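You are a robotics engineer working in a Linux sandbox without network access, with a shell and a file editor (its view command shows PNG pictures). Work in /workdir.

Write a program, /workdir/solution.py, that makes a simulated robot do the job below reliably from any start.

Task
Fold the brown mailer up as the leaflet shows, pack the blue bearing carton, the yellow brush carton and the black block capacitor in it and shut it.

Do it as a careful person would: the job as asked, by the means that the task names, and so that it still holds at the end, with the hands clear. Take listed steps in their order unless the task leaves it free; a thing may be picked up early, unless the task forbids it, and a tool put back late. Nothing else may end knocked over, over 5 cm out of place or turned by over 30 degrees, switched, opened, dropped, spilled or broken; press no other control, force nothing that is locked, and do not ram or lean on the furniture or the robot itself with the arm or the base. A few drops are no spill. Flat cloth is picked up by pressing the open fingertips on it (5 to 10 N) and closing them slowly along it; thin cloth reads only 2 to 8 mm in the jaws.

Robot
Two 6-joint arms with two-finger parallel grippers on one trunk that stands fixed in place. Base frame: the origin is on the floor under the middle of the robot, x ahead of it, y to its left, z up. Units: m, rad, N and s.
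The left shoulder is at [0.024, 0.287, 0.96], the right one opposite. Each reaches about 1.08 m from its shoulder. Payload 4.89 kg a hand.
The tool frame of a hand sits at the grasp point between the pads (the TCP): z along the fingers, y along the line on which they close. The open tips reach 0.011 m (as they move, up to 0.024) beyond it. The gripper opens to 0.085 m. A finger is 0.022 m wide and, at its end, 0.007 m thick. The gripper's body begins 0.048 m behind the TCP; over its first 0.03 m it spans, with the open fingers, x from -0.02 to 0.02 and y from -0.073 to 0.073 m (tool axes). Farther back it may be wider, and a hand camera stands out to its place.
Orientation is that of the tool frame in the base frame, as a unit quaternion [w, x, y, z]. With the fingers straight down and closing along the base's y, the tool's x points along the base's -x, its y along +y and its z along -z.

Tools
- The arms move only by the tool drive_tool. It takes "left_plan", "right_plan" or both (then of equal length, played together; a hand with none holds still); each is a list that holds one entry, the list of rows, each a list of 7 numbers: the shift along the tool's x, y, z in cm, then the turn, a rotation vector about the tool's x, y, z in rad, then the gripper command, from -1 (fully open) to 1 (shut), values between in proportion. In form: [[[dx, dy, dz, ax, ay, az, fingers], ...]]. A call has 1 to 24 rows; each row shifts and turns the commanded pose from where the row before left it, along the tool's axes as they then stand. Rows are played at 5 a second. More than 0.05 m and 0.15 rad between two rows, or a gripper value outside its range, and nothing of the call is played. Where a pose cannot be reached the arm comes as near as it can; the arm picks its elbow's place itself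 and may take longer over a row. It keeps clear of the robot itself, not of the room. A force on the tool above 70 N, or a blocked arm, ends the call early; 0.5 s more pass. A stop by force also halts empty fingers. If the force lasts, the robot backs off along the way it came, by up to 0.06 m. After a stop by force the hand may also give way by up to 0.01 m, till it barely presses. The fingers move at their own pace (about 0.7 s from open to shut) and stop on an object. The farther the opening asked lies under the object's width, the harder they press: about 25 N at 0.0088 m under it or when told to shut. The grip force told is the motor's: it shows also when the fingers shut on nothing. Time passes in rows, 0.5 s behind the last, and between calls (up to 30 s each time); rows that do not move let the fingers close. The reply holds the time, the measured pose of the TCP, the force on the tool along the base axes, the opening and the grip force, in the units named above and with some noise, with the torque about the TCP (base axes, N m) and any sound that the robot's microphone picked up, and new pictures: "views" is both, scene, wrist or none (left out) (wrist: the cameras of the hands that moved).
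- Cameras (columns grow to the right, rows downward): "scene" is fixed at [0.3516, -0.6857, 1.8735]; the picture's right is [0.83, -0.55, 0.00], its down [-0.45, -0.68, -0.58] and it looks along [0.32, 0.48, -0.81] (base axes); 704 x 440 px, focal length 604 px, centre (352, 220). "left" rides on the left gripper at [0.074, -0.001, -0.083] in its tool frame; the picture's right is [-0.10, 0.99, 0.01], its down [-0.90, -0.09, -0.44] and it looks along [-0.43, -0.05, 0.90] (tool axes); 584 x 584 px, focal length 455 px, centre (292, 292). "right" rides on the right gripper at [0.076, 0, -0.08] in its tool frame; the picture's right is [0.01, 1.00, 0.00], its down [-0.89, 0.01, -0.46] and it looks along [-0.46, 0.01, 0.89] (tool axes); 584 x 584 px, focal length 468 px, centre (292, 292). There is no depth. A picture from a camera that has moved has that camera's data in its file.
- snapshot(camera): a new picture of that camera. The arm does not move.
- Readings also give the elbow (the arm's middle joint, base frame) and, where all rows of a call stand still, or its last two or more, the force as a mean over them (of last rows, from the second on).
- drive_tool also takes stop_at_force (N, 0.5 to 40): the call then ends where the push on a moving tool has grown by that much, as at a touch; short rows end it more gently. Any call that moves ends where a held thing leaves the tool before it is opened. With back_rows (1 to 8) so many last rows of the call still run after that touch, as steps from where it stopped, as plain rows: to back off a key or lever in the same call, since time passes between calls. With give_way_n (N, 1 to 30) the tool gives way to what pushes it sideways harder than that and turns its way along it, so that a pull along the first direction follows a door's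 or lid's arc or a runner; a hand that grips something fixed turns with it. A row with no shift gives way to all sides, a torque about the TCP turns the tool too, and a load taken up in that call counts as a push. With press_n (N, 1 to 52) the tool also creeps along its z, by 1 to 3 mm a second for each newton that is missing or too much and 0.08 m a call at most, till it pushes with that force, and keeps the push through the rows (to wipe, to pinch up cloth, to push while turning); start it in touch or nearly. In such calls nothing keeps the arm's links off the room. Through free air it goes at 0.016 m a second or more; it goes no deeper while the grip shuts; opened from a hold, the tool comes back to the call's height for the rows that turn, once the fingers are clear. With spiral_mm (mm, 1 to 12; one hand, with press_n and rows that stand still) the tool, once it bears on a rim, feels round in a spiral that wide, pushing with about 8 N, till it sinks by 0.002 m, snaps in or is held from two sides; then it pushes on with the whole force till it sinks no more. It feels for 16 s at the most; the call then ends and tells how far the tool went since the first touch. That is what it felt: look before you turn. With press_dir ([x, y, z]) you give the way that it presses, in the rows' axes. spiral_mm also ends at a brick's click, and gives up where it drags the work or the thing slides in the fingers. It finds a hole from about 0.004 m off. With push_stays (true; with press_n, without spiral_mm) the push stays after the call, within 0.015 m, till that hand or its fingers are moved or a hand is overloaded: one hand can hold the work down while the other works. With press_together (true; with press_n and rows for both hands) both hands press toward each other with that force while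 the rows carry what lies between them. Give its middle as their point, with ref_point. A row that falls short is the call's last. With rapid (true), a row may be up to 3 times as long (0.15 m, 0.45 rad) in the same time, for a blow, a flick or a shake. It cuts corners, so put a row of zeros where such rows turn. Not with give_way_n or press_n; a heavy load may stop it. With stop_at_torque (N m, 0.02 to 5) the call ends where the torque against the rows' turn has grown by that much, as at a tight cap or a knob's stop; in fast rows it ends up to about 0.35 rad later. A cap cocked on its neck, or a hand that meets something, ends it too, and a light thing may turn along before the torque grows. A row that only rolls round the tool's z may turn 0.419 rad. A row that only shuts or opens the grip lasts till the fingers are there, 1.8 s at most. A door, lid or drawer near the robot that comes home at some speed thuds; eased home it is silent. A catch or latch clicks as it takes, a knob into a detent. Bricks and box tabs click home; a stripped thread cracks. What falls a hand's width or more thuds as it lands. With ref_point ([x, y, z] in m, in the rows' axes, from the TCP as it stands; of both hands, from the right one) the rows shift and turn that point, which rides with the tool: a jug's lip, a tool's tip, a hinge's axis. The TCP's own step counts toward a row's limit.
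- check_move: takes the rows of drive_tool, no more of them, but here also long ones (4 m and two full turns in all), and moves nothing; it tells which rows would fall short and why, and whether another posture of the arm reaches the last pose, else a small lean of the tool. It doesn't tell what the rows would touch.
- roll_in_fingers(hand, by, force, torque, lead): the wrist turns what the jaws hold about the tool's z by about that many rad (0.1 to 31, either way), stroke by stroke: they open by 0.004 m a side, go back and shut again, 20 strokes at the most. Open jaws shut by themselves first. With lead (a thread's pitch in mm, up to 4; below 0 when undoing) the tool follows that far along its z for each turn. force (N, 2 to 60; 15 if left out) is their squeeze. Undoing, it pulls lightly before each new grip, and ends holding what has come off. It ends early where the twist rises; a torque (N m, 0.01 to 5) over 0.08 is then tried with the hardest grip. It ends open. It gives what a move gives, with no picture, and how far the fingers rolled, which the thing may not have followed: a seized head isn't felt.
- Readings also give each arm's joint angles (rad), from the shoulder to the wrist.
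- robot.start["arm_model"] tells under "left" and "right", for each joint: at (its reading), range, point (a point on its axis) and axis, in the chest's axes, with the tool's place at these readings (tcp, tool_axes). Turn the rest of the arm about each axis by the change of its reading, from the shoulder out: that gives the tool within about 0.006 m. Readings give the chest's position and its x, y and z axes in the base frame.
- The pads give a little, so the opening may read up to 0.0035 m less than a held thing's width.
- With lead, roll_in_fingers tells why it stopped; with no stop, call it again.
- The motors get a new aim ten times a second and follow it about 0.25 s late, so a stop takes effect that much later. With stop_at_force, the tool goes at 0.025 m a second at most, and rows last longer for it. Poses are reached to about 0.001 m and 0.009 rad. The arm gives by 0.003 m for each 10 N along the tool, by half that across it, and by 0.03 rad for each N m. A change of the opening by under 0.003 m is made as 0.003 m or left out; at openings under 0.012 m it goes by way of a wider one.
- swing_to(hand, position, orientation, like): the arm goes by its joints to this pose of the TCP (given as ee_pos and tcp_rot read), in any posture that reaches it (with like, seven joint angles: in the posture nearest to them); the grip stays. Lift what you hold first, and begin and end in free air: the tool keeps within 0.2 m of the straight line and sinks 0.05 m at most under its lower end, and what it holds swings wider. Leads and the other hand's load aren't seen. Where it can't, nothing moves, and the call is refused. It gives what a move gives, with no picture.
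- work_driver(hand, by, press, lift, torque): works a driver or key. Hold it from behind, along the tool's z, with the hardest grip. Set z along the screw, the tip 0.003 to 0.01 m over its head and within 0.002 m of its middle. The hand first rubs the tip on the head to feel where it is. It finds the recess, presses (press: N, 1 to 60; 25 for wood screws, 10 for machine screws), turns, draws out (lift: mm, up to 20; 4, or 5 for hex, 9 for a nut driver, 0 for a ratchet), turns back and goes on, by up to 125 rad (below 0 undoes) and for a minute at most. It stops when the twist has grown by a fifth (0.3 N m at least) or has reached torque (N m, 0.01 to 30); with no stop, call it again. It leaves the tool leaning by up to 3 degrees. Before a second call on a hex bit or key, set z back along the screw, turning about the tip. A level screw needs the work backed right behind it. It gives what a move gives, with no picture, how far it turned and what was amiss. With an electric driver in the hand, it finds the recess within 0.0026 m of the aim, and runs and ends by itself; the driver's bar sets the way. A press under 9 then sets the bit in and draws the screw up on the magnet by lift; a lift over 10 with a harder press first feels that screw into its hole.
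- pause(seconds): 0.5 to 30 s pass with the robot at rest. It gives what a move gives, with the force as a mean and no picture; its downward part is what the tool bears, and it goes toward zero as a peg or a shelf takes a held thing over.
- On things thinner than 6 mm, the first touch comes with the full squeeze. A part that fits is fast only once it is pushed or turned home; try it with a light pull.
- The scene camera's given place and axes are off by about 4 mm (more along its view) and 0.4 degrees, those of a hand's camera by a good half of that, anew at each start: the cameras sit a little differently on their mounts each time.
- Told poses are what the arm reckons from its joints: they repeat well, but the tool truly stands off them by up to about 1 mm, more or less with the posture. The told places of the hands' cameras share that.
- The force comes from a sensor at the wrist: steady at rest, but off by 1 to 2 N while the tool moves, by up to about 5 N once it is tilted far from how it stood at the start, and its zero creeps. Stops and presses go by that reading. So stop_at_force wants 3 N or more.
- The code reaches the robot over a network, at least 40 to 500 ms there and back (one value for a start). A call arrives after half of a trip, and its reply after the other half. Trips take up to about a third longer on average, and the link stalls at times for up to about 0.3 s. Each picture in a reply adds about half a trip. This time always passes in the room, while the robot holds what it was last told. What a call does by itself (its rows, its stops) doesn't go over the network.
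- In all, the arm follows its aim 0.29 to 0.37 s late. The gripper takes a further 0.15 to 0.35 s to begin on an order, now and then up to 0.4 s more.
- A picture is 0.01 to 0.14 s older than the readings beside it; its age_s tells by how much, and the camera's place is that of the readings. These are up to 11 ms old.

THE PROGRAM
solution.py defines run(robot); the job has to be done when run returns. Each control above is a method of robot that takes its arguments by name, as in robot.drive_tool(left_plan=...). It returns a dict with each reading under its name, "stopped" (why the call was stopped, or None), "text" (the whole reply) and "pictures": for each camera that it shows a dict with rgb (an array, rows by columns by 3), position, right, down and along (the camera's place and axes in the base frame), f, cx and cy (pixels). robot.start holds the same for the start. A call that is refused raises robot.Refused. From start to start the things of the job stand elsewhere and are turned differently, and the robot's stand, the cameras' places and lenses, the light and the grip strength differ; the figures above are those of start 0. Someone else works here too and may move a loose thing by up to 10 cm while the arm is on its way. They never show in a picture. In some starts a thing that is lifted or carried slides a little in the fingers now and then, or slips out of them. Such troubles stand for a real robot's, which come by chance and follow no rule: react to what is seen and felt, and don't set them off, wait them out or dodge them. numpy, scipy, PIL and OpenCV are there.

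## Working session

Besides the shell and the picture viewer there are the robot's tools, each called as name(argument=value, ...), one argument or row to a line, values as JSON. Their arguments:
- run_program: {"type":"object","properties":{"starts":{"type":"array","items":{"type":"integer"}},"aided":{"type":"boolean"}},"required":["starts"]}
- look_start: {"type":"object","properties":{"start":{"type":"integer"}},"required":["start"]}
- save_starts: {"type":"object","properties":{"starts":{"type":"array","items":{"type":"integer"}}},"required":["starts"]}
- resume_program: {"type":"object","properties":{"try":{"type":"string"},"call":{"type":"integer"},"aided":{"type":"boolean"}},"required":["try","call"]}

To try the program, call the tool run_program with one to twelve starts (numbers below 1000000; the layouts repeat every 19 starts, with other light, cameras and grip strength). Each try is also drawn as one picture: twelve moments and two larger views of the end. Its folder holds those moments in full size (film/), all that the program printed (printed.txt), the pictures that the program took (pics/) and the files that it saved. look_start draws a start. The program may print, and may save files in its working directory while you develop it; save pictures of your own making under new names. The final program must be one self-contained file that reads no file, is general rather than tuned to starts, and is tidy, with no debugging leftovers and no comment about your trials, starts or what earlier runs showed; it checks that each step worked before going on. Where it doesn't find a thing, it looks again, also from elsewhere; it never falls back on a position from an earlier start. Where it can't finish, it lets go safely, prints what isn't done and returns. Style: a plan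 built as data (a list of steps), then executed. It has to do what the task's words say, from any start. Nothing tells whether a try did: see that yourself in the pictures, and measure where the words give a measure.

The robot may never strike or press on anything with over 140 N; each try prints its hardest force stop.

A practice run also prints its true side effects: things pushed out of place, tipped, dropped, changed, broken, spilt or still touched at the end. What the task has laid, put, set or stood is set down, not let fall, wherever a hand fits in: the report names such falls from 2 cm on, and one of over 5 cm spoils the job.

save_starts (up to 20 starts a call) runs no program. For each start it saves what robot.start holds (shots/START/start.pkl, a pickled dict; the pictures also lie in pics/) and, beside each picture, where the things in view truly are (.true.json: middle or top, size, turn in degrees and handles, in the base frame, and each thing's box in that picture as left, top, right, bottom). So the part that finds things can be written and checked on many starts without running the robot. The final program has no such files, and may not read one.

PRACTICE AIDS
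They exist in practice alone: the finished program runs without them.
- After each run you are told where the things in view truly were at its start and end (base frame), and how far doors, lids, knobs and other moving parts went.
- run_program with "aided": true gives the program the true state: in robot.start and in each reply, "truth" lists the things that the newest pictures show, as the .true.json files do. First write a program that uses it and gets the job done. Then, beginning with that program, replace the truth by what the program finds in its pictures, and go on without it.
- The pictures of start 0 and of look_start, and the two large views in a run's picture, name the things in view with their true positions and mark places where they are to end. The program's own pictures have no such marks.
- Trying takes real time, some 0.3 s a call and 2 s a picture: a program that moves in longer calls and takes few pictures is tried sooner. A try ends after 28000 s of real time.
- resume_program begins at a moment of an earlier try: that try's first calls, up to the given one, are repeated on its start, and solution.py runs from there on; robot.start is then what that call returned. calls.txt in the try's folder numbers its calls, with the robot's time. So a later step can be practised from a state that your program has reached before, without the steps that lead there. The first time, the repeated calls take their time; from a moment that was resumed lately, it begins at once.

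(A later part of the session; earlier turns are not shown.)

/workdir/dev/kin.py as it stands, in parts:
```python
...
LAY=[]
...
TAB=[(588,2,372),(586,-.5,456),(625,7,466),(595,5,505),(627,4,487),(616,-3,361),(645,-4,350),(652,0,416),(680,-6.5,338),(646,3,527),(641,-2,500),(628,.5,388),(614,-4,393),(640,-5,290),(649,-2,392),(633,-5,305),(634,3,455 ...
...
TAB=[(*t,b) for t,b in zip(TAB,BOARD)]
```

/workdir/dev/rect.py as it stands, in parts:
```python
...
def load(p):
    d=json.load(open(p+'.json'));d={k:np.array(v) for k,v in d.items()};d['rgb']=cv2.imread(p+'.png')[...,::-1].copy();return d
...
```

```bash
cd /workdir && cat dev/fake.py && cat dev/kin.py && cat dev/rect.py dev/pan.py dev/top.py dev/mont.py dev/crop.py && ls dev runs | head -150
```

```text
import sys,numpy as np,pickle,io,contextlib
sys.path.insert(0,'/workdir/dev')
from kin import *
import model as M
class Fake:
    def __init__(s,n):
        s.start=pickle.load(open(f'/workdir/shots/{n}/start.pkl','rb'));s.st=dict(s.start);s.st['text']='';s.st['stopped']=None
        s.log=[];s.clear();s.ang={};s.act=[];s.geo=False
    def clear(s): s.m=dict(slack=9,sine=9,gap=9,ly=-9,elb=9,low=9,near={},peak={})
    def pose(s,h): q=s.st[h+'_tcp_rot'];return np.array(s.st[h+'_ee_pos']),Rot.from_quat([*q[1:],q[0]]).as_matrix()
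    def drive_tool(s,left_plan=None,right_plan=None,**k):
        n=len((left_plan or right_plan)[0])
        for i in range(n):
            B={}
            for h,pl in(('left',left_plan),('right',right_plan)):
                p,R=s.pose(h)
                if pl:
                    r=np.array(pl[0][i]);p=p+R@r[:3]/100;R=R@Rot.from_rotvec(r[3:6]).as_matrix();q=Rot.from_matrix(R).as_quat()
                    s.st[h+'_ee_pos']=p;s.st[h+'_tcp_rot']=[q[3],*q[:3]];s.st[h+'_width']=(1-r[6])*.0425
                a=arm(h,p,R);B[h]=balls(h,p,R,s.st[h+'_width']*1000)
                s.m['slack']=min(s.m['slack'],a[0]);s.m['sine']=min(s.m['sine'],a[1]);s.m['low']=min(s.m['low'],a[2][2][0][0]-.195+max(0,abs(a[2][2][0][1])-.25))
                if h=='right': s.m['elb']=min(s.m['elb'],a[2][0][0][0])
            if s.geo: s.touch([h for h,pl in(('left',left_plan),('right',right_plan)) if pl])
            s.m['gap']=min(s.m['gap'],gap(B['left'],B['right']))
            b=B['left'];b=b[(b[:,2]-b[:,3]<1.08)&(b[:,0]+b[:,3]>(s.x.tab[0]-s.x.tab[2]*np.tan(np.radians(s.x.tab[1]))-80)/1000)]
            if len(b): s.m['ly']=max(s.m['ly'],(b[:,1]+b[:,3]-s.x.tab[2]/1000-.12*(b[:,2]-b[:,3]>.89)).max())
        return dict(s.st)
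    def model(s,act,ang): s.ang.update(ang);s.act=act.split();s.rest={a:s.ang.get(a,0) for a in s.act}
    def touch(s,moving):
        P={}
        for h in('left','right'):
            p,R=s.pose(h);P[h]=(p*1000+M.gripper(s.st[h+'_width']*1000)@R.T-s.x.o)@s.x.F
        Q=np.vstack([P[h] for h in moving])
        for a in s.act:
            d=lambda v:M.sdf(a.split(':')[-1],M.frames({**s.ang,a.split(':')[0]:v}),Q)[0].min()
            j=a.split(':')[0];v=s.ang.get(j,0)+25
            while d(v)<0 and v<175: v+=5
            while v>s.rest.get(a,0) and d(v-1)>0: v-=1
            s.ang[j]=v;dd,q=M.sdf(a.split(':')[-1],M.frames(s.ang),Q)
            s.m['peak'].setdefault(a,[]).append((v,*(q[dd.argmin(),:2] if dd.min()<2 else (0,0))))
        T=M.frames(s.ang)
        for h in P:
            for n in list(M.PAN)+['table']:
                if h in moving and n in [a.split(':')[-1] for a in s.act]: continue
                d=P[h][:,2].min() if n=='table' else M.sdf(n,T,P[h])[0].min();k=h[0]+':'+n
                if d<7: s.m['near'][k]=min(s.m['near'].get(k,9),round(d))
    def snapshot(s,camera): return {}
    def pause(s,seconds): return dict(s.st)
    def report(s,tag): s.log.append((tag,s.m));s.clear()
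if __name__=='__main__':
    g={};exec(open('/workdir/solution.py').read(),g);logs=[]
    import os;NS=eval(os.environ.get('NS','[i for i in range(19) if i not in(3,9)]'))
    for n in NS:
        f=Fake(n);x=g['Rig'](f,(*np.array(LAY[n][:3])*1000,LAY[n][3]))
        x.tab=TAB[n];f.x=x;f.geo=len(NS)==1;x.reframe=lambda:0
        with contextlib.redirect_stdout(io.StringIO()):
         for a in sys.argv[1:]: exec(a if '(' in a else a+'(x)',g,{'x':x})
        logs.append(f.log)
    for i,(tag,_) in enumerate(logs[0]):
        o=f'{tag:10}'
        for k in('slack','sine','gap','ly','elb','low'):
            v=np.array([l[i][1][k] for l in logs]);j=v.argmax() if k=='ly' else v.argmin();o+=f' {k} {v[j]*1000:.0f}@{NS[j]}' if (v[j]>-.02 if k=='ly' else v[j]<dict(slack=.03,sine=.5,gap=.03,elb=.02,low=.02)[k]) else ''
        m=logs[0][i][1]
        if len(NS)==1: o=f"{tag:10} gap {m['gap']*1000:.0f} "
        if len(o)>10 and i>=int(os.environ.get('FROM',0))%len(logs[0]): print(i,o,*[f'{k}={v}' for k,v in m['near'].items()],*[a+' '+' '.join('%.0f(%.0f,%.0f)'%t for t in v[::-max(1,len(v)//9)][::-1] if t[1] or t[2]) for a,v in m['peak'].items()])
import numpy as np,pickle,json
from scipy.spatial.transform import Rotation as Rot
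AM=pickle.load(open('/workdir/shots/0/start.pkl','rb'))['arm_model']
LAY=[]
for s in range(19):
    t=[t for t in json.load(open(f'/workdir/shots/{s}/pics/000_scene.true.json'))['things'] if t['name']=='brown mailer'][0]
    LAY.append((*t['centre'][:2],t['foot_top_z'][0],t['yaw']+90))
def arm(h,p,R):
    "returns slack (m), wrist sine, list of capsules"
    s=1 if h=='left' else -1
    S=np.array([.06,.42*s,.96]);W=p-.242*R[:,2];d=W-S
    r=np.hypot(d[0],d[1]);az=np.arctan2(d[1],d[0])+s*np.arcsin(.134/r)
    e=np.array([np.cos(az),np.sin(az),0]);n=np.array([-e[1],e[0],0])
    k=np.cross(R[:,2],n);sn=np.linalg.norm(k);k/=sn
    J5=W-.1*k;J4=J5+s*.127*n
    a,b=(J4-S)@e,J4[2]-S[2];D=np.hypot(a,b)
    ang=np.arctan2(b,a)+np.arccos(np.clip((D*D+.425**2-.392**2)/(2*D*.425),-1,1))
    E=S+.425*(np.cos(ang)*e+[0,0,np.sin(ang)])
    return .817-D,sn,[(E,J4,.042),(J4+s*.05*n,J5,.042),(J5-.05*k,W,.042),(W-.05*R[:,2],p-.11*R[:,2],.042)]
def balls(h,p,R,w):
    out=[]
    for a,b,r in arm(h,p,R)[2]:
        n=int(np.linalg.norm(b-a)/.02)+2
        out+=[(*x,r) for x in np.linspace(a,b,n)]
    rc=11+np.sqrt(57.5**2-(37-(85.4-w)/2)**2)-44
    L=[(76,0,-84,19),(50,0,-98,10),(-40,8,-80,16),(-40,-8,-80,16),(-40,0,-100,20),(0,0,-85,35)]
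    for s in(-1,1):
        L+=[(0,s*(w/2+5),rc-z,11) for z in(11,22,33)]+[(0,s*(w/2+18),rc-48,16),(0,s*(w/4+35),-48,15),(0,s*(50+w/12),-66-w/8,14)]
    out+=[(*(p+R@np.array(l[:3])/1000),l[3]/1000) for l in L]
    return np.array(out)
def gap(A,B): return (np.linalg.norm(A[:,None,:3]-B[None,:,:3],axis=2)-A[:,None,3]-B[None,:,3]).min()
if __name__=='__main__':
    from xlib import *
    print(arm('left',np.array([.9191,-.0797,.9197]),rot_of([.216,0,.976,.001]))[:2],arm('left',np.array([.7105,.0223,1.0468]),rot_of([-.196,.002,.981,0]))[:2])
    print(arm('right',np.array([.5409,-.4256,.9941]),DOWN)[2][0][0]*1000)
# front edge x at y=0, yaw, left edge y
TAB=[(588,2,372),(586,-.5,456),(625,7,466),(595,5,505),(627,4,487),(616,-3,361),(645,-4,350),(652,0,416),(680,-6.5,338),(646,3,527),(641,-2,500),(628,.5,388),(614,-4,393),(640,-5,290),(649,-2,392),(633,-5,305),(634,3,455),(649,0,434),(603,0,360)]
BOARD=[-261,-185,-160,-90,-165,-280,-310,-270,-292,-95,-186,-235,-270,-340,-250,-335,-170,-215,-270]
TAB=[(*t,b) for t,b in zip(TAB,BOARD)]
import json,numpy as np,cv2,sys
def load(p):
    d=json.load(open(p+'.json'));d={k:np.array(v) for k,v in d.items()};d['rgb']=cv2.imread(p+'.png')[...,::-1].copy();return d
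def project(pic,P):
    d=P-pic['position'];z=d@pic['along']
    return np.stack([pic['cx']+pic['f']*(d@pic['right'])/z,pic['cy']+pic['f']*(d@pic['down'])/z],-1)
if __name__=='__main__':
    pic=load('runs/002_start0/pics/003_left')
    a=np.radians(4);u=np.array([np.cos(a),np.sin(a),0]);v=np.array([-np.sin(a),np.cos(a),0])
    U,V=np.meshgrid(np.arange(280,-140,-1/3)/1000,np.arange(270,-270,-1/3)/1000,indexing='ij')
    P=np.array([0.726,0.012,0.731])+U[...,None]*u+V[...,None]*v
    m=project(pic,P).astype(np.float32)-0.5
    im=cv2.remap(pic['rgb'],m[...,0],m[...,1],cv2.INTER_CUBIC)
    im=np.clip(im*1.5,0,255).astype(np.uint8)
    for x in range(-140,281,20):
        r=(280-x)*3;im[max(r-0,0):r+1,::4]=255;cv2.putText(im,str(x),(2,r),0,.4,(255,255,0))
    for x in range(-260,261,20):
        r=(270-x)*3;im[::4,r:r+1]=255;cv2.putText(im,str(x),(r,12),0,.4,(255,255,0))
    cv2.imwrite('/tmp/a.png',im[...,::-1])
import sys;sys.path.insert(0,'/workdir/dev')
from rect import *;import model as M
from scipy.spatial.transform import Rotation as Rot
def world(fr,T,n,P):
    R,t=T[n];return (np.array(fr[:3])+(P@R.T+t)@Rot.from_euler('z',fr[3],degrees=True).as_matrix().T)/1000
def flat(f,fr,ang,n,ur,vr,z,k=8):
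    pic=load(f);U,V=np.meshgrid(np.arange(*ur,1/k),np.arange(*vr,1/k))
    m=project(pic,world(fr,M.frames(ang),n,np.stack([U,V,U*0+z],-1))).astype(np.float32)-.5
    im=cv2.remap(pic['rgb'],m[...,0],m[...,1],cv2.INTER_CUBIC)[...,::-1].copy()
    for v in range(vr[0],vr[1],5): im[(v-vr[0])*k,::6]=255;cv2.putText(im,str(v),(0,(v-vr[0])*k),0,.4,(0,255,255))
    return im
def over(f,fr,ang,s=2,g=.6):
    pic=load(f);im=cv2.resize((255*(pic['rgb'][...,::-1]/255)**g).astype(np.uint8),None,fx=s,fy=s,interpolation=cv2.INTER_CUBIC);T=M.frames(ang)
    for n in M.PAN:
        P=np.c_[np.array(M.PAN[n][3],float),np.zeros(len(M.PAN[n][3]))];W=world(fr,T,n,P)
        if ((W-pic['position'])@pic['along']).min()>.01: cv2.polylines(im,[(project(pic,W)*s*16).astype(np.int32)],True,(0,255,255),1,cv2.LINE_AA,4)
    return im
import sys;sys.path.insert(0,'/workdir/dev')
from rect import *;from kin import LAY
ims=[]
for s in eval(sys.argv[1]):
    pic=load(f'/workdir/shots/{s}/pics/000_scene');k=3.5
    X,Y=np.meshgrid(np.arange(1300,400,-k),np.arange(750,-600,-k),indexing='ij')
    m=project(pic,np.stack([X/1000,Y/1000,X*0+LAY[s][2]],-1)).astype(np.float32)-.5
    im=(255*(cv2.remap(pic['rgb'],m[...,0],m[...,1],cv2.INTER_LINEAR)[...,::-1]/255)**.65).astype(np.uint8)
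    for x in range(500,1300,100): im[int((1300-x)/k),::5]=255
    for y in range(-400,750,200): im[::5,int((750-y)/k)]=255
    cv2.putText(im,str(s),(3,20),0,.7,(0,255,255),2);ims.append(im)
while len(ims)%4: ims.append(im*0)
cv2.imwrite('/tmp/a.png',np.vstack([np.hstack(ims[i:i+4]) for i in range(0,len(ims),4)]))
import sys,glob,numpy as np,cv2,os
# usage: mont.py run pattern cols height [first last]
run=sorted(glob.glob('/workdir/runs/'+sys.argv[1]+'*'))[-1]
fs=[f for f in sorted(glob.glob(run+'/pics/*'+sys.argv[2]+'*.png')) if not os.path.basename(f).startswith('000')]
cols=int(sys.argv[3]);H=int(sys.argv[4])
if len(sys.argv)>5: fs=eval('fs['+sys.argv[5]+']')
ims=[]
for f in fs:
    im=cv2.imread(f)
    if 'scene' not in f: im=im[::-1,::-1]
    else:
        c=[int(a) for a in os.environ.get('CROP','190,70,280').split(',')];im=im[c[1]:c[1]+c[2],c[0]:c[0]+c[2]]
    im=cv2.resize(im,(H,H),interpolation=cv2.INTER_CUBIC if H>im.shape[0] else cv2.INTER_AREA)
    im=(255*(im/255.)**float(os.environ.get('G',.7))).astype(np.uint8)
    cv2.putText(im,os.path.basename(f)[:-4],(3,14),0,.5,(0,255,255));ims.append(im)
while len(ims)%cols: ims.append(ims[0]*0)
cv2.imwrite('/tmp/a.png',np.vstack([np.hstack(ims[i:i+cols]) for i in range(0,len(ims),cols)]))
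print(run,len(fs))
import sys,cv2,numpy as np
# crop.py H file x y size [file x y size ...]
H=int(sys.argv[1]);a=sys.argv[2:];o=[]
for i in range(0,len(a),4):
    x,y,s=map(int,a[i+1:i+4]);im=cv2.imread(a[i])[y:y+s,x:x+s];o.append((255*(cv2.resize(im,(H*im.shape[1]//im.shape[0],H),interpolation=cv2.INTER_CUBIC)/255)**.7).astype(np.uint8))
cv2.imwrite('/tmp/a.png',np.hstack(o))
dev:
crop.py
e1.py
e2.py
e3.py
e4.py
e5.py
e6.py
e7.py
e8.py
fake.py
geo.py
kin.py
mk.sh
model.py
mont.py
pan.py
rect.py
room.py
run036.py
sa.py
sb.py
sc.py
sd.py
se.py
sg.py
sh.py
top.py
xlib.py
ylib.py

runs:
002_start0
003_start0
004_start0
005_start0
006_start0
007_start0
008_start0
009_start0
010_start0
010_start1
010_start12
010_start13
010_start16
010_start3
010_start8
010_start9
011_start9
012_start9
013_start0
014_start0
015_start0
016_start0
017_start0
018_start0
019_start0
020_start0
021_start0
022_start0
023_start0
024_start0
025_start0
026_start0
027_start0
028_start0
029_start0
030_start0
031_start0
032_start0
033_start0
034_start0
035_start0
036_start0
037_start3
037_start9
038_start3
038_start9
039_start0
040_start0
041_start0
042_start0
043_start0
044_start0
045_start13
045_start16
045_start2
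045_start8
```

```bash
cd /workdir && ls shots/0 shots/0/pics runs/045_start8 && ls runs/045_start8/pics | wc -l && cat shots/0/pics/*scene.json && cat shots/0/pics/*scene.true.json | python3 -c "
import json,sys
d=json.load(sys.stdin)
for t in (d if isinstance(d,list) else d.get('things',d)): print(t)
" | cut -c1-330
```

```text
runs/045_start8:
calls.txt
film
film.png
pics
printed.txt
solution.py

shots/0:
pics
start.pkl

shots/0/pics:
000_left.json
000_left.png
000_left.true.json
000_right.json
000_right.png
000_right.true.json
000_scene.json
000_scene.png
000_scene.true.json
220
{"position": [0.3516, -0.6857, 1.8735], "right": [0.8332, -0.553, 0.0], "down": [-0.4504, -0.6786, -0.5802], "along": [0.3209, 0.4835, -0.8144], "f": 604.4, "cx": 352.0, "cy": 220.0, "age_s": 0.109}{'name': 'brown mailer', 'centre': [0.726, 0.012, 0.729], 'size': [0.196, 0.083, 0.003], 'yaw': -86.0, 'tilt': 0, 'foot_top_z': [0.728, 0.731], 'box': [279, 191, 358, 265]}
{'name': 'blue bearing carton', 'centre': [0.72, -0.328, 0.745], 'size': [0.044, 0.044, 0.016], 'yaw': 178.0, 'tilt': 0, 'foot_top_z': [0.737, 0.753], 'box': [396, 324, 421, 354]}
{'name': 'brown mailer inside', 'top': [0.73, 0.012, 0.731], 'size': [0.152, 0.056], 'yaw': -86.0}
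{'name': 'yellow brush carton', 'centre': [0.824, -0.337, 0.745], 'size': [0.059, 0.038, 0.015], 'yaw': -48.0, 'tilt': 0, 'foot_top_z': [0.737, 0.753], 'box': [432, 303, 464, 328]}
{'name': 'black block capacitor', 'centre': [0.916, -0.324, 0.746], 'size': [0.045, 0.031, 0.016], 'yaw': -79.0, 'tilt': 0, 'foot_top_z': [0.737, 0.754], 'box': [465, 276, 491, 301]}
{'name': 'brown mailer left front ear', 'centre': [0.643, 0.119, 0.729], 'handles': [[0.646, 0.131, 0.729]], 'moves': 'turns', 'axis': [1.0, 0.07, 0.0], 'pivot': [0.642, 0.101, 0.729], 'now': -0.0, 'shut_open': [90.0, 0.0], 'box': [252, 201, 278, 224]}
{'name': 'brown mailer left outer wall', 'centre': [0.717, 0.146, 0.729], 'moves': 'turns', 'axis': [1.0, 0.07, 0.0], 'pivot': [0.719, 0.11, 0.729], 'now': -0.0, 'shut_open': [90.0, 0.0], 'box': [262, 173, 307, 209]}
{'name': 'brown mailer left wall top', 'centre': [0.714, 0.184, 0.729], 'moves': 'turns', 'axis': [1.0, 0.07, 0.0], 'pivot': [0.714, 0.181, 0.729], 'now': -0.0, 'shut_open': [90.0, 0.0], 'box': [262, 172, 290, 189]}
{'name': 'brown mailer front wall', 'centre': [0.649, 0.007, 0.729], 'moves': 'turns', 'axis': [-0.07, 1.0, 0.0], 'pivot': [0.684, 0.009, 0.729], 'now': -0.0, 'shut_open': [90.0, 0.0], 'box': [254, 209, 328, 282]}
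{'name': 'brown mailer left inner wall', 'centre': [0.711, 0.222, 0.729], 'handles': [[0.71, 0.25, 0.729]], 'moves': 'turns', 'axis': [1.0, 0.07, 0.0], 'pivot': [0.714, 0.188, 0.729], 'now': -0.0, 'shut_open': [90.0, 0.0], 'box': [247, 156, 288, 188]}
{'name': 'brown mailer left back ear', 'centre': [0.793, 0.13, 0.729], 'handles': [[0.789, 0.141, 0.729]], 'moves': 'turns', 'axis': [1.0, 0.07, 0.0], 'pivot': [0.797, 0.112, 0.729], 'now': 0.0, 'shut_open': [90.0, 0.0], 'box': [301, 172, 331, 191]}
{'name': 'brown mailer back wall', 'centre': [0.803, 0.017, 0.729], 'moves': 'turns', 'axis': [0.07, -1.0, 0.0], 'pivot': [0.767, 0.015, 0.729], 'now': -0.0, 'shut_open': [90.0, 0.0], 'box': [309, 178, 382, 244]}
{'name': 'brown mailer right front ear', 'centre': [0.658, -0.106, 0.729], 'handles': [[0.663, -0.117, 0.729]], 'moves': 'turns', 'axis': [-1.0, -0.07, 0.0], 'pivot': [0.655, -0.088, 0.729], 'now': -0.0, 'shut_open': [90.0, 0.0], 'box': [303, 265, 335, 288]}
{'name': 'brown mailer left lid wing', 'centre': [0.868, 0.134, 0.729], 'handles': [[0.871, 0.163, 0.729]], 'moves': 'turns', 'axis': [1.0, 0.07, 0.0], 'pivot': [0.87, 0.109, 0.729], 'now': 0.0, 'shut_open': [90.0, 0.0], 'box': [330, 156, 357, 179]}
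{'name': 'order board', 'centre': [0.816, -0.325, 0.733], 'size': [0.104, 0.279, 0.009], 'yaw': -95.0, 'tilt': 0, 'foot_top_z': [0.728, 0.737], 'box': [390, 268, 510, 369]}
{'name': 'brown mailer right inner wall', 'centre': [0.74, -0.198, 0.729], 'handles': [[0.742, -0.226, 0.729]], 'moves': 'turns', 'axis': [-1.0, -0.07, 0.0], 'pivot': [0.738, -0.164, 0.729], 'now': -0.0, 'shut_open': [90.0, 0.0]}
```

View /workdir/start0/pics/000_scene.png

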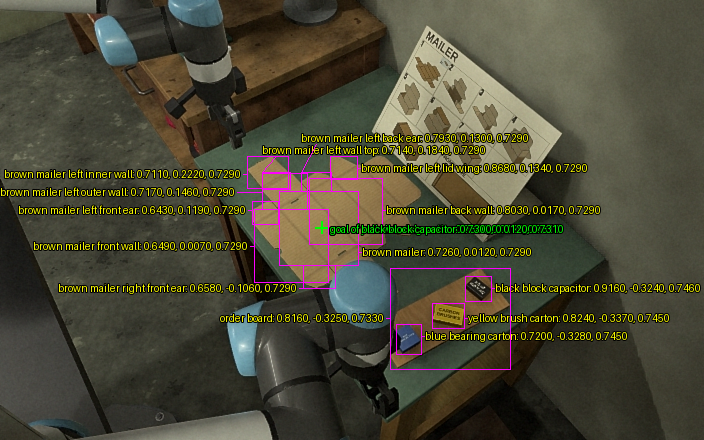

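```bash
cd /workdir && python3 -c "
import cv2,numpy as np
ims=[]
for s in range(1,19):
    im=cv2.imread(f'shots/{s}/pics/000_scene.png');im=cv2.resize(im,(400,250),interpolation=cv2.INTER_AREA);im=(255*(im/255)**.7).astype(np.uint8);cv2.putText(im,str(s),(3,20),0,.7,(0,255,255),2);ims.append(im)
ims+=[im*0]*2
cv2.imwrite('/tmp/a.png',np.vstack([np.hstack(ims[i:i+4]) for i in range(0,20,4)]))
import pickle,sys
sys.path.insert(0,'dev')
from kin import *
for s in range(19):
    d=pickle.load(open(f'shots/{s}/start.pkl','rb'));print(s,np.round(np.array(d['left_ee_pos'])*1000),np.round(np.array(d['right_ee_pos'])*1000),np.round(np.array(d['right_elbow'])*1000),np.round(np.array(d['pictures']['scene']['position'])*1000),np.round(np.array(LAY[s])*[1000,1000,1000,1]),TAB[s])
"
```

```text
0 [ 606.  133. 1017.] [ 541. -426.  994.] [  62. -413. 1385.] [ 352. -686. 1874.] [726.  12. 728.   4.] (588, 2, 372, -261)
1 [ 528.  189. 1012.] [ 610. -405.  996.] [ 128. -428. 1380.] [ 542.  503. 1548.] [733.  88. 722.  -1.] (586, -0.5, 456, -185)
2 [709. 288. 998.] [ 604. -334.  987.] [ 133. -419. 1379.] [ 626. -569. 1491.] [754.  79. 733.  -3.] (625, 7, 466, -160)
3 [ 512.  228. 1038.] [ 363. -392. 1068.] [-142. -336. 1325.] [ 424. -582. 1648.] [705. 180. 724.  17.] (595, 5, 505, -90)
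4 [707. 210. 970.] [ 606. -384.  994.] [ 126. -425. 1380.] [ 235. 1194. 1820.] [735.  82. 727.  15.] (627, 4, 487, -165)
5 [ 547.  124. 1036.] [ 525. -396. 1040.] [  30. -405. 1384.] [ 620.  516. 1524.] [761.  -7. 738.  -5.] (616, -3, 361, -280)
6 [ 554.   84. 1045.] [ 629. -456.  998.] [ 145. -439. 1376.] [ 606.  480. 1463.] [759. -16. 726.  -4.] (645, -4, 350, -310)
7 [ 602.   86. 1025.] [ 621. -444.  957.] [ 153. -440. 1374.] [ 559.  529. 1450.] [765.   4. 722.   3.] (652, 0, 416, -270)
8 [ 558.   47. 1055.] [ 524. -375. 1025.] [  35. -408. 1384.] [ 600.  815. 1641.] [782. -64. 738.  14.] (680, -6.5, 338, -292)
9 [537. 276. 984.] [ 327. -286.  964.] [-144. -413. 1333.] [ 447.  799. 1490.] [753. 157. 738.  -5.] (646, 3, 527, -95)
10 [622. 161. 971.] [ 698. -323.  958.] [ 229. -423. 1350.] [ 706.  699. 1338.] [769.  75. 725. -10.] (641, -2, 500, -186)
11 [ 550.  110. 1070.] [ 556. -295. 1013.] [  83. -413. 1384.] [ 551.  550. 1431.] [737.  -6. 731. -12.] (628, 0.5, 388, -235)
12 [612. 180. 966.] [ 657. -365. 1042.] [ 163. -427. 1372.] [ 691.  593. 1404.] [712.   3. 728. -18.] (614, -4, 393, -270)
13 [644.  72. 959.] [ 520. -467.  964.] [  57. -411. 1385.] [ 639.  447. 1433.] [ 724. -108.  726.  -29.] (640, -5, 290, -340)
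14 [ 601.  166. 1070.] [ 648. -457. 1048.] [ 149. -439. 1375.] [ 563.  572. 1383.] [767.  12. 733.  -4.] (649, -2, 392, -250)
15 [ 558.   46. 1042.] [ 594. -478.  991.] [ 116. -434. 1381.] [ 491.  504. 1316.] [731. -94. 727. -23.] (633, -5, 305, -335)
16 [618. 158. 972.] [ 665. -338. 1000.] [ 183. -424. 1367.] [ 563.  483. 1530.] [767.  62. 728. -26.] (634, 3, 455, -170)
17 [575. 187. 978.] [ 567. -302. 1060.] [  80. -414. 1385.] [ 526.  967. 1589.] [778.  73. 728.   5.] (649, 0, 434, -215)
18 [ 539.  154. 1016.] [ 564. -483.  984.] [  92. -426. 1384.] [ 602.  600. 1348.] [703. -12. 721.  -2.] (603, 0, 360, -270)
```

View /tmp/a.png

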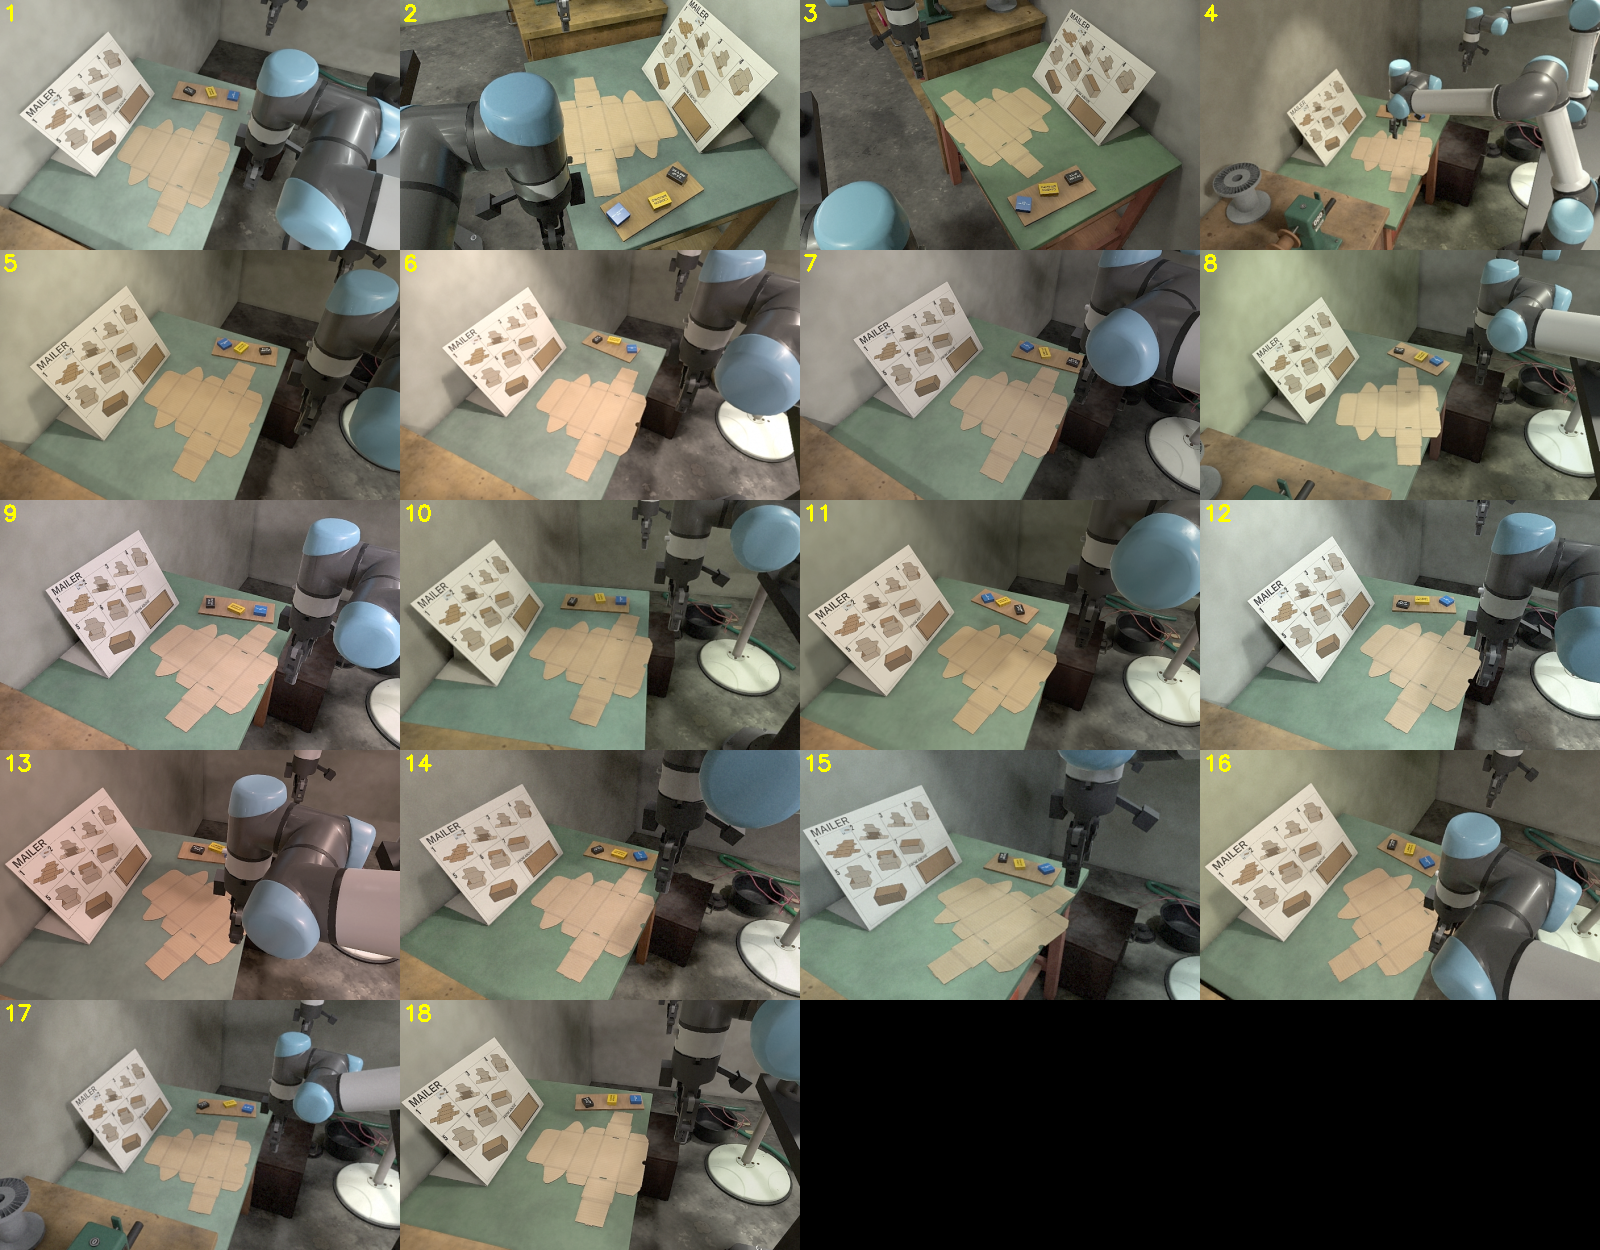

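```bash
cd /workdir && python3 dev/mont.py 045_start8 left 8 200 "0:56" && python3 -c "
import pickle
d=pickle.load(open('shots/9/start.pkl','rb'))
for j in d['arm_model']['right']['joints'] if 'joints' in d['arm_model']['right'] else d['arm_model']['right'].items(): print(j)
print(d.keys())"
```

```text
/workdir/runs/045_start8 26
('at', [-0.00017, -0.49986, 0.0, 2.4, 1.90031, 1.5701, 0.0])
('range', [[-2.96706, 2.96706], [-1.65806, 1.95477], [0.0, 0.0], [0.03491, 2.86234], [-1.15192, 4.76475], [-2.96706, 2.96706], [-3.05433, 3.05433]])
('point', [[0.06, -0.42, 0.0], [0.06, -0.282, 0.0], [0.06, -0.282, 0.0], [-0.1437, -0.413, 0.373], [0.2272, -0.413, 0.2462], [0.2272, -0.286, 0.2462], [0.3273, -0.286, 0.1462]])
('axis', [[0.0, 0.0, 1.0], [0.0002, 1.0, 0.0], [0.0, 0.0, 0.0], [0.0002, 1.0, 0.0], [-0.0002, -1.0, 0.0], [-1.0, 0.0002, -0.0002], [0.0002, 0.0008, -1.0]])
('slides', [False, False, False, False, False, False, False])
('tcp', [0.3273, -0.2859, 0.0042])
('tool_axes', [[-1.0, 0.0002, -0.0002], [0.0002, 1.0, 0.0008], [0.0002, 0.0008, -1.0]])
dict_keys(['stopped', 'text', 'time', 'left_ee_pos', 'left_tcp_rot', 'left_contact_force', 'left_moment', 'left_width', 'left_grasp_force', 'left_joint angles', 'left_elbow', 'right_ee_pos', 'right_tcp_rot', 'right_contact_force', 'right_moment', 'right_width', 'right_grasp_force', 'right_joint angles', 'right_elbow', 'chest position', 'chest axes', 'pictures', 'arm_model'])
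```

View /tmp/a.png

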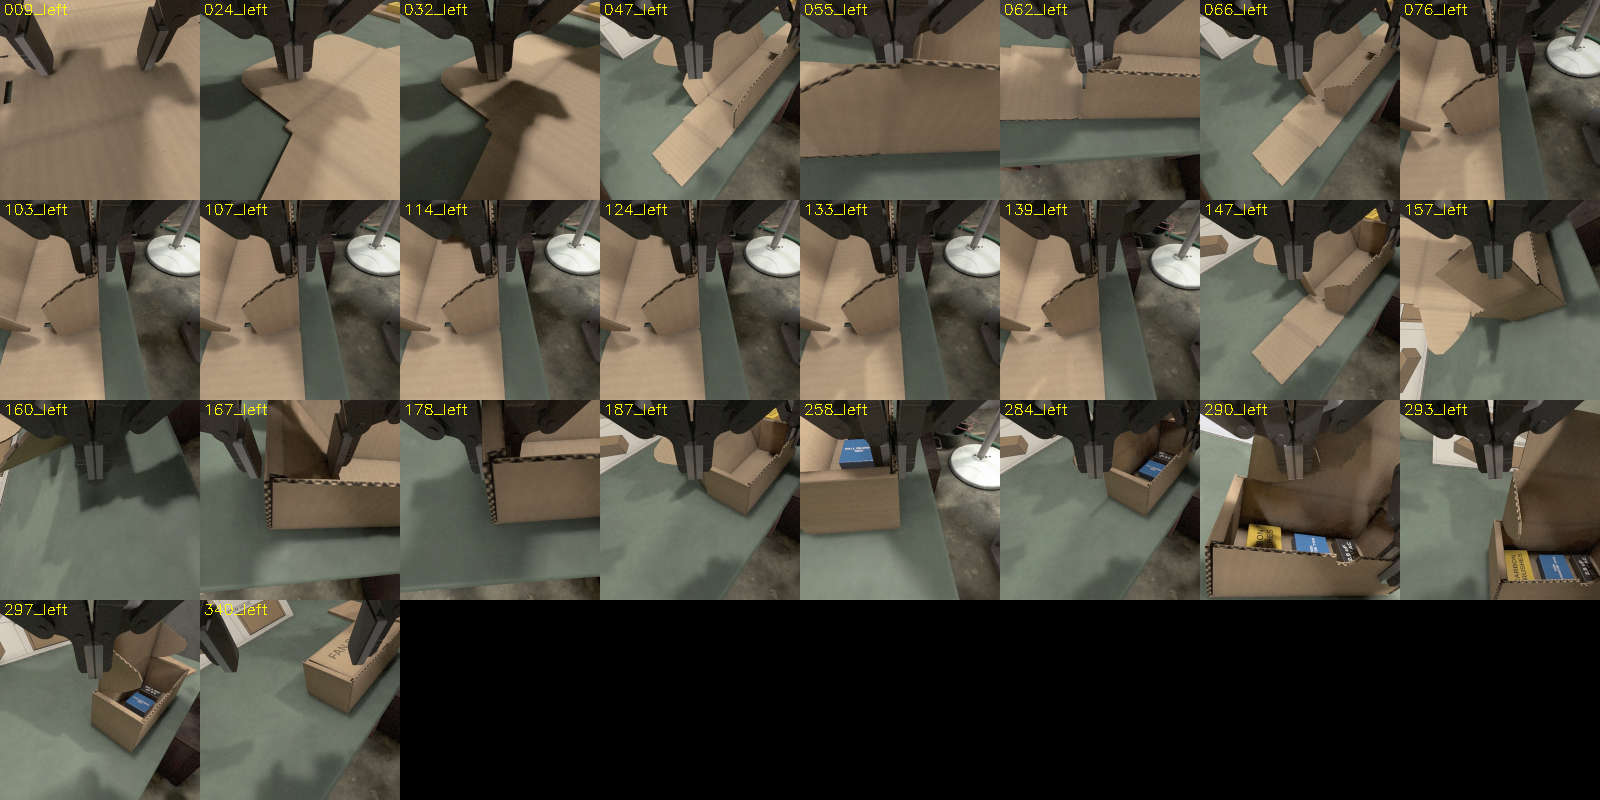

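```bash
cd /workdir && grep -h "^hold" runs/045_start*/printed.txt | cut -c1-120; grep -h "   !" runs/04*/printed.txt runs/03[6-9]*/printed.txt | sed 's/[0-9.]\+/N/g' | sort | uniq -c | sort -rn | cut -c1-420 | head -20; grep -h "short by" runs/045*/printed.txt | head -3
```

```text
hold t 6.4 L[7.9 9.8 4.3] F[-0.6 -0.7 9.2] w70.7 R[ -40.4 -260.3 230.4] F[-0.1 -0.3 -0.2] w80.3
hold t 30.5 L[222.1 45.3  6.1] F[-0.7 -0.1 12. ] w0.0 R[-81.8 -65.4 21.1] F[ 1.1 -2.3 1.5] w3.3
hold t 441.1 L[ 1.9 101.3 71.1] F[-1.9 -2.1 21.2] w55.5 R[ -81.9 -117.2 155.7] F[0.1 0.5 0.1] w30.0
hold t 7.3 L[ 7.4 10.5 4.5] F[-3.4 -0.5 10.9] w70.4 R[ -40.8 -259.8 230.5] F[ 0.2 -0.1 -0.2] w80.3
hold t 35.6 L[222.1 45.3  6.5] F[-2. -2.7 16.8] w0.0 R[-83.2 -65.8 21. ] F[1.1 1.1 0.4] w2.9
hold t 7.0 L[7.7 9.5 4.9] F[ 0.8 0.5 10.1] w71.3 R[ -40.3 -260.3 230.1] F[-0.1 -0. -0.5] w80.3
hold t 32.7 L[222.2 45.1  6.6] F[-1.5 -1. 14.1] w0.0 R[-82.6 -66.3 21.4] F[ 0.2 0.4 -0.2] w2.9
hold t 508.7 L[ 1.2 103.3 71.9] F[-2.2 0.6 27.5] w56.3 R[ -81.8 -116.1 156.9] F[-0.4 -0.1 -0.4] w29.9
hold t 8.0 L[7.8 9.3 4.6] F[ 0.4 -0.3 10. ] w70.3 R[ -40.4 -260.4 230.6] F[ 0.1 -0.2 -0.2] w80.4
hold t 35.8 L[222.6 45.  6.3] F[-3.2 1.2 14.2] w0.0 R[-82.6 -65.7 22.1] F[5.8 5.5 0. ] w3.1
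hold t 470.6 L[ 0.5 101.4 71.6] F[-5.5 0.1 22.8] w55.7 R[ -82.2 -116.  156.4] F[ 0.3 0.8 -0.9] w30.0
     11    ! ['stopped in row N (right hand): the held thing left the tool; the commanded pose is now the measured one']
     10    ! ['heard: click']
      9    ! ['hardest press of base, trunk or arm so far: N N']
      7    ! ['the right forearm leant on something, up to N N', 'hardest press of base, trunk or arm so far: N N']
      5    ! ['right hand out of reach, approached as far as the arm can: row N (row N: joint N at its end (N is at the shoulder); short by N m and N rad)']
      4    ! ['stopped in row N (left hand): the held thing left the tool; the commanded pose is now the measured one']
      2    ! ['the right forearm leant on something, up to N N']
      2    ! ['the right forearm leant on something, up to N N', 'hardest press of base, trunk or arm so far: N N', 'stopped in row N (right hand): the arm was blocked (forearm on something outside); the commanded pose is now the measured one']
      2    ! ['right hand out of reach, approached as far as the arm can: row N (row N: the arm would meet the other arm; short by N m and N rad)']
      2    ! ["right hand out of reach, approached as far as the arm can: row N (row N: the arm would meet the robot's body; short by N m and N rad)"]
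      1    ! ['stopped in row N (right hand): the force on the tool passed its limit at N N (the readings are from after the stop); the commanded pose is now the measured one']
   ! ['right hand out of reach, approached as far as the arm can: row 12 (row 12: joint 3 at its end (1 is at the shoulder); short by 0.005 m and 0.14 rad)']
   ! ['right hand out of reach, approached as far as the arm can: row 9 (row 9: joint 3 at its end (1 is at the shoulder); short by 0.005 m and 0.017 rad)']
   ! ['right hand out of reach, approached as far as the arm can: row 5 (row 5: joint 3 at its end (1 is at the shoulder); short by 0.004 m and 0.017 rad)']
```

save_starts(
  starts=[1000,1001,1002,1003,1004,1005,1006,1007,1008,1009,1010,1011,1012,1013,1014,1015,1016,1017,1018],
)

```text
shots/1000: start.pkl, pics/000_scene.true.json, pics/000_right.true.json, pics/000_left.true.json
shots/1001: start.pkl, pics/000_scene.true.json, pics/000_right.true.json, pics/000_left.true.json
shots/1002: start.pkl, pics/000_scene.true.json, pics/000_right.true.json, pics/000_left.true.json
shots/1003: start.pkl, pics/000_scene.true.json, pics/000_right.true.json, pics/000_left.true.json
shots/1004: start.pkl, pics/000_scene.true.json, pics/000_right.true.json, pics/000_left.true.json
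shots/1005: start.pkl, pics/000_scene.true.json, pics/000_right.true.json, pics/000_left.true.json
shots/1006: start.pkl, pics/000_scene.true.json, pics/000_right.true.json, pics/000_left.true.json
shots/1007: start.pkl, pics/000_scene.true.json, pics/000_right.true.json, pics/000_left.true.json
shots/1008: start.pkl, pics/000_scene.true.json, pics/000_right.true.json, pics/000_left.true.json
shots/1009: start.pkl, pics/000_scene.true.json, pics/000_right.true.json, pics/000_left.true.json
shots/1010: start.pkl, pics/000_scene.true.json, pics/000_right.true.json, pics/000_left.true.json
shots/1011: start.pkl, pics/000_scene.true.json, pics/000_right.true.json, pics/000_left.true.json
shots/1012: start.pkl, pics/000_scene.true.json, pics/000_right.true.json, pics/000_left.true.json
shots/1013: start.pkl, pics/000_scene.true.json, pics/000_right.true.json, pics/000_left.true.json
shots/1014: start.pkl, pics/000_scene.true.json, pics/000_right.true.json, pics/000_left.true.json
shots/1015: start.pkl, pics/000_scene.true.json, pics/000_right.true.json, pics/000_left.true.json
shots/1016: start.pkl, pics/000_scene.true.json, pics/000_right.true.json, pics/000_left.true.json
shots/1017: start.pkl, pics/000_scene.true.json, pics/000_right.true.json, pics/000_left.true.json
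shots/1018: start.pkl, pics/000_scene.true.json, pics/000_right.true.json, pics/000_left.true.json
```

```bash
cd /workdir && python3 -c "
import json,pickle,numpy as np,cv2
for s in range(1000,1019):
    th={}
    for c in('left','right','scene'):
        for t in json.load(open(f'shots/{s}/pics/000_{c}.true.json'))['things']: th[t['name']]=t
    m=th['brown mailer'];d=pickle.load(open(f'shots/{s}/start.pkl','rb'))
    print(s,s%19,m['centre'],m['size'],m['yaw']+90,[ (th[n]['size'],th[n]['centre'][0]) for n in('blue bearing carton','yellow brush carton') if n in th],round(d['right_elbow'][0],2))
"; sed -n 1,200p runs/045_start2/printed.txt | grep -n "box" | head -12 | cut -c1-150
```

```text
1000 12 [0.712, 0.003, 0.73] [0.196, 0.083, 0.003] -18.0 [([0.044, 0.044, 0.016], 0.728), ([0.058, 0.037, 0.017], 0.823)] 0.09
1001 13 [0.724, -0.108, 0.728] [0.196, 0.083, 0.003] -29.0 [([0.044, 0.044, 0.016], 0.707), ([0.058, 0.037, 0.015], 0.772)] -0.03
1002 14 [0.767, 0.012, 0.734] [0.196, 0.083, 0.003] -4.0 [([0.044, 0.044, 0.016], 0.764), ([0.056, 0.036, 0.015], 0.844)] 0.12
1003 15 [0.731, -0.094, 0.729] [0.196, 0.083, 0.003] -23.0 [([0.044, 0.044, 0.016], 0.726), ([0.055, 0.035, 0.016], 0.822)] 0.14
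1004 16 [0.767, 0.063, 0.73] [0.196, 0.083, 0.003] -26.0 [([0.044, 0.044, 0.016], 0.815), ([0.055, 0.035, 0.016], 0.9)] 0.07
1005 17 [0.778, 0.073, 0.729] [0.196, 0.083, 0.003] 5.0 [([0.044, 0.044, 0.016], 0.744), ([0.053, 0.034, 0.016], 0.827)] 0.18
1006 18 [0.703, -0.012, 0.723] [0.196, 0.083, 0.003] -2.0 [([0.044, 0.044, 0.016], 0.658), ([0.057, 0.037, 0.017], 0.749)] -0.01
1007 0 [0.726, 0.012, 0.729] [0.196, 0.083, 0.003] 4.0 [([0.044, 0.044, 0.016], 0.72), ([0.059, 0.038, 0.015], 0.824)] 0.14
1008 1 [0.733, 0.088, 0.723] [0.196, 0.083, 0.003] -1.0 [([0.044, 0.044, 0.016], 0.685), ([0.053, 0.034, 0.017], 0.778)] 0.03
1009 2 [0.754, 0.079, 0.734] [0.196, 0.083, 0.003] -3.0 [([0.044, 0.044, 0.016], 0.751), ([0.052, 0.034, 0.016], 0.865)] 0.11
1010 3 [0.705, 0.18, 0.726] [0.196, 0.083, 0.003] 17.0 [([0.044, 0.044, 0.016], 0.687), ([0.056, 0.036, 0.016], 0.778)] -0.14
1011 4 [0.735, 0.082, 0.729] [0.196, 0.083, 0.003] 15.0 [([0.044, 0.044, 0.016], 0.788), ([0.059, 0.038, 0.017], 0.859)] 0.15
1012 5 [0.761, -0.007, 0.74] [0.196, 0.083, 0.003] -5.0 [([0.044, 0.044, 0.016], 0.851), ([0.055, 0.035, 0.017], 0.783)] 0.03
1013 6 [0.759, -0.017, 0.727] [0.196, 0.083, 0.003] -4.0 [([0.044, 0.044, 0.016], 0.769), ([0.059, 0.038, 0.017], 0.86)] 0.15
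1014 7 [0.765, 0.005, 0.724] [0.196, 0.083, 0.003] 3.0 [([0.044, 0.044, 0.016], 0.914), ([0.059, 0.038, 0.015], 0.834)] 0.03
1015 8 [0.782, -0.064, 0.74] [0.196, 0.083, 0.003] 14.0 [([0.044, 0.044, 0.016], 0.727), ([0.06, 0.039, 0.015], 0.796)] 0.08
1016 9 [0.753, 0.157, 0.74] [0.196, 0.083, 0.003] -5.0 [([0.044, 0.044, 0.016], 0.787), ([0.055, 0.036, 0.015], 0.866)] -0.07
1017 10 [0.769, 0.075, 0.726] [0.196, 0.083, 0.003] -10.0 [([0.044, 0.044, 0.016], 0.77), ([0.059, 0.038, 0.016], 0.856)] 0.03
1018 11 [0.737, -0.006, 0.733] [0.196, 0.083, 0.003] -12.0 [([0.044, 0.044, 0.016], 0.956), ([0.054, 0.035, 0.016], 0.888)] 0.14
4:     box [  8.  -10.    1.3] 2.0 0 
7:     box [0.  1.  1.3] 2.0 0 
10:     box [-1.   0.   2.3] 2.0 0 FW=24
13:     box [-2.  -0.1  2.3] -3.0 1 FW=22
15:     box [62.   1.2 38.3] -3.0 118 FW=5 BW=118
23:     box [-1.6  2.2  1.3] 7.0 0 FW=90 BW=60
28:     box [-1.1 -0.9  1.3] 7.0 0 FW=90 BW=63
32:     box [-0.1 -1.   1.3] 7.0 0 FW=90 BW=61
35:     box [-1.1 -0.9  1.3] 7.0 0 FW=90 BW=60
39:     box [0.  0.  2.3] 7.0 0 FW=89 BW=60
44:     box [1.1 0.9 2.3] 7.0 0 FW=89 BW=62
48:     box [0.  0.  2.3] 7.0 0 FW=89 BW=60
```

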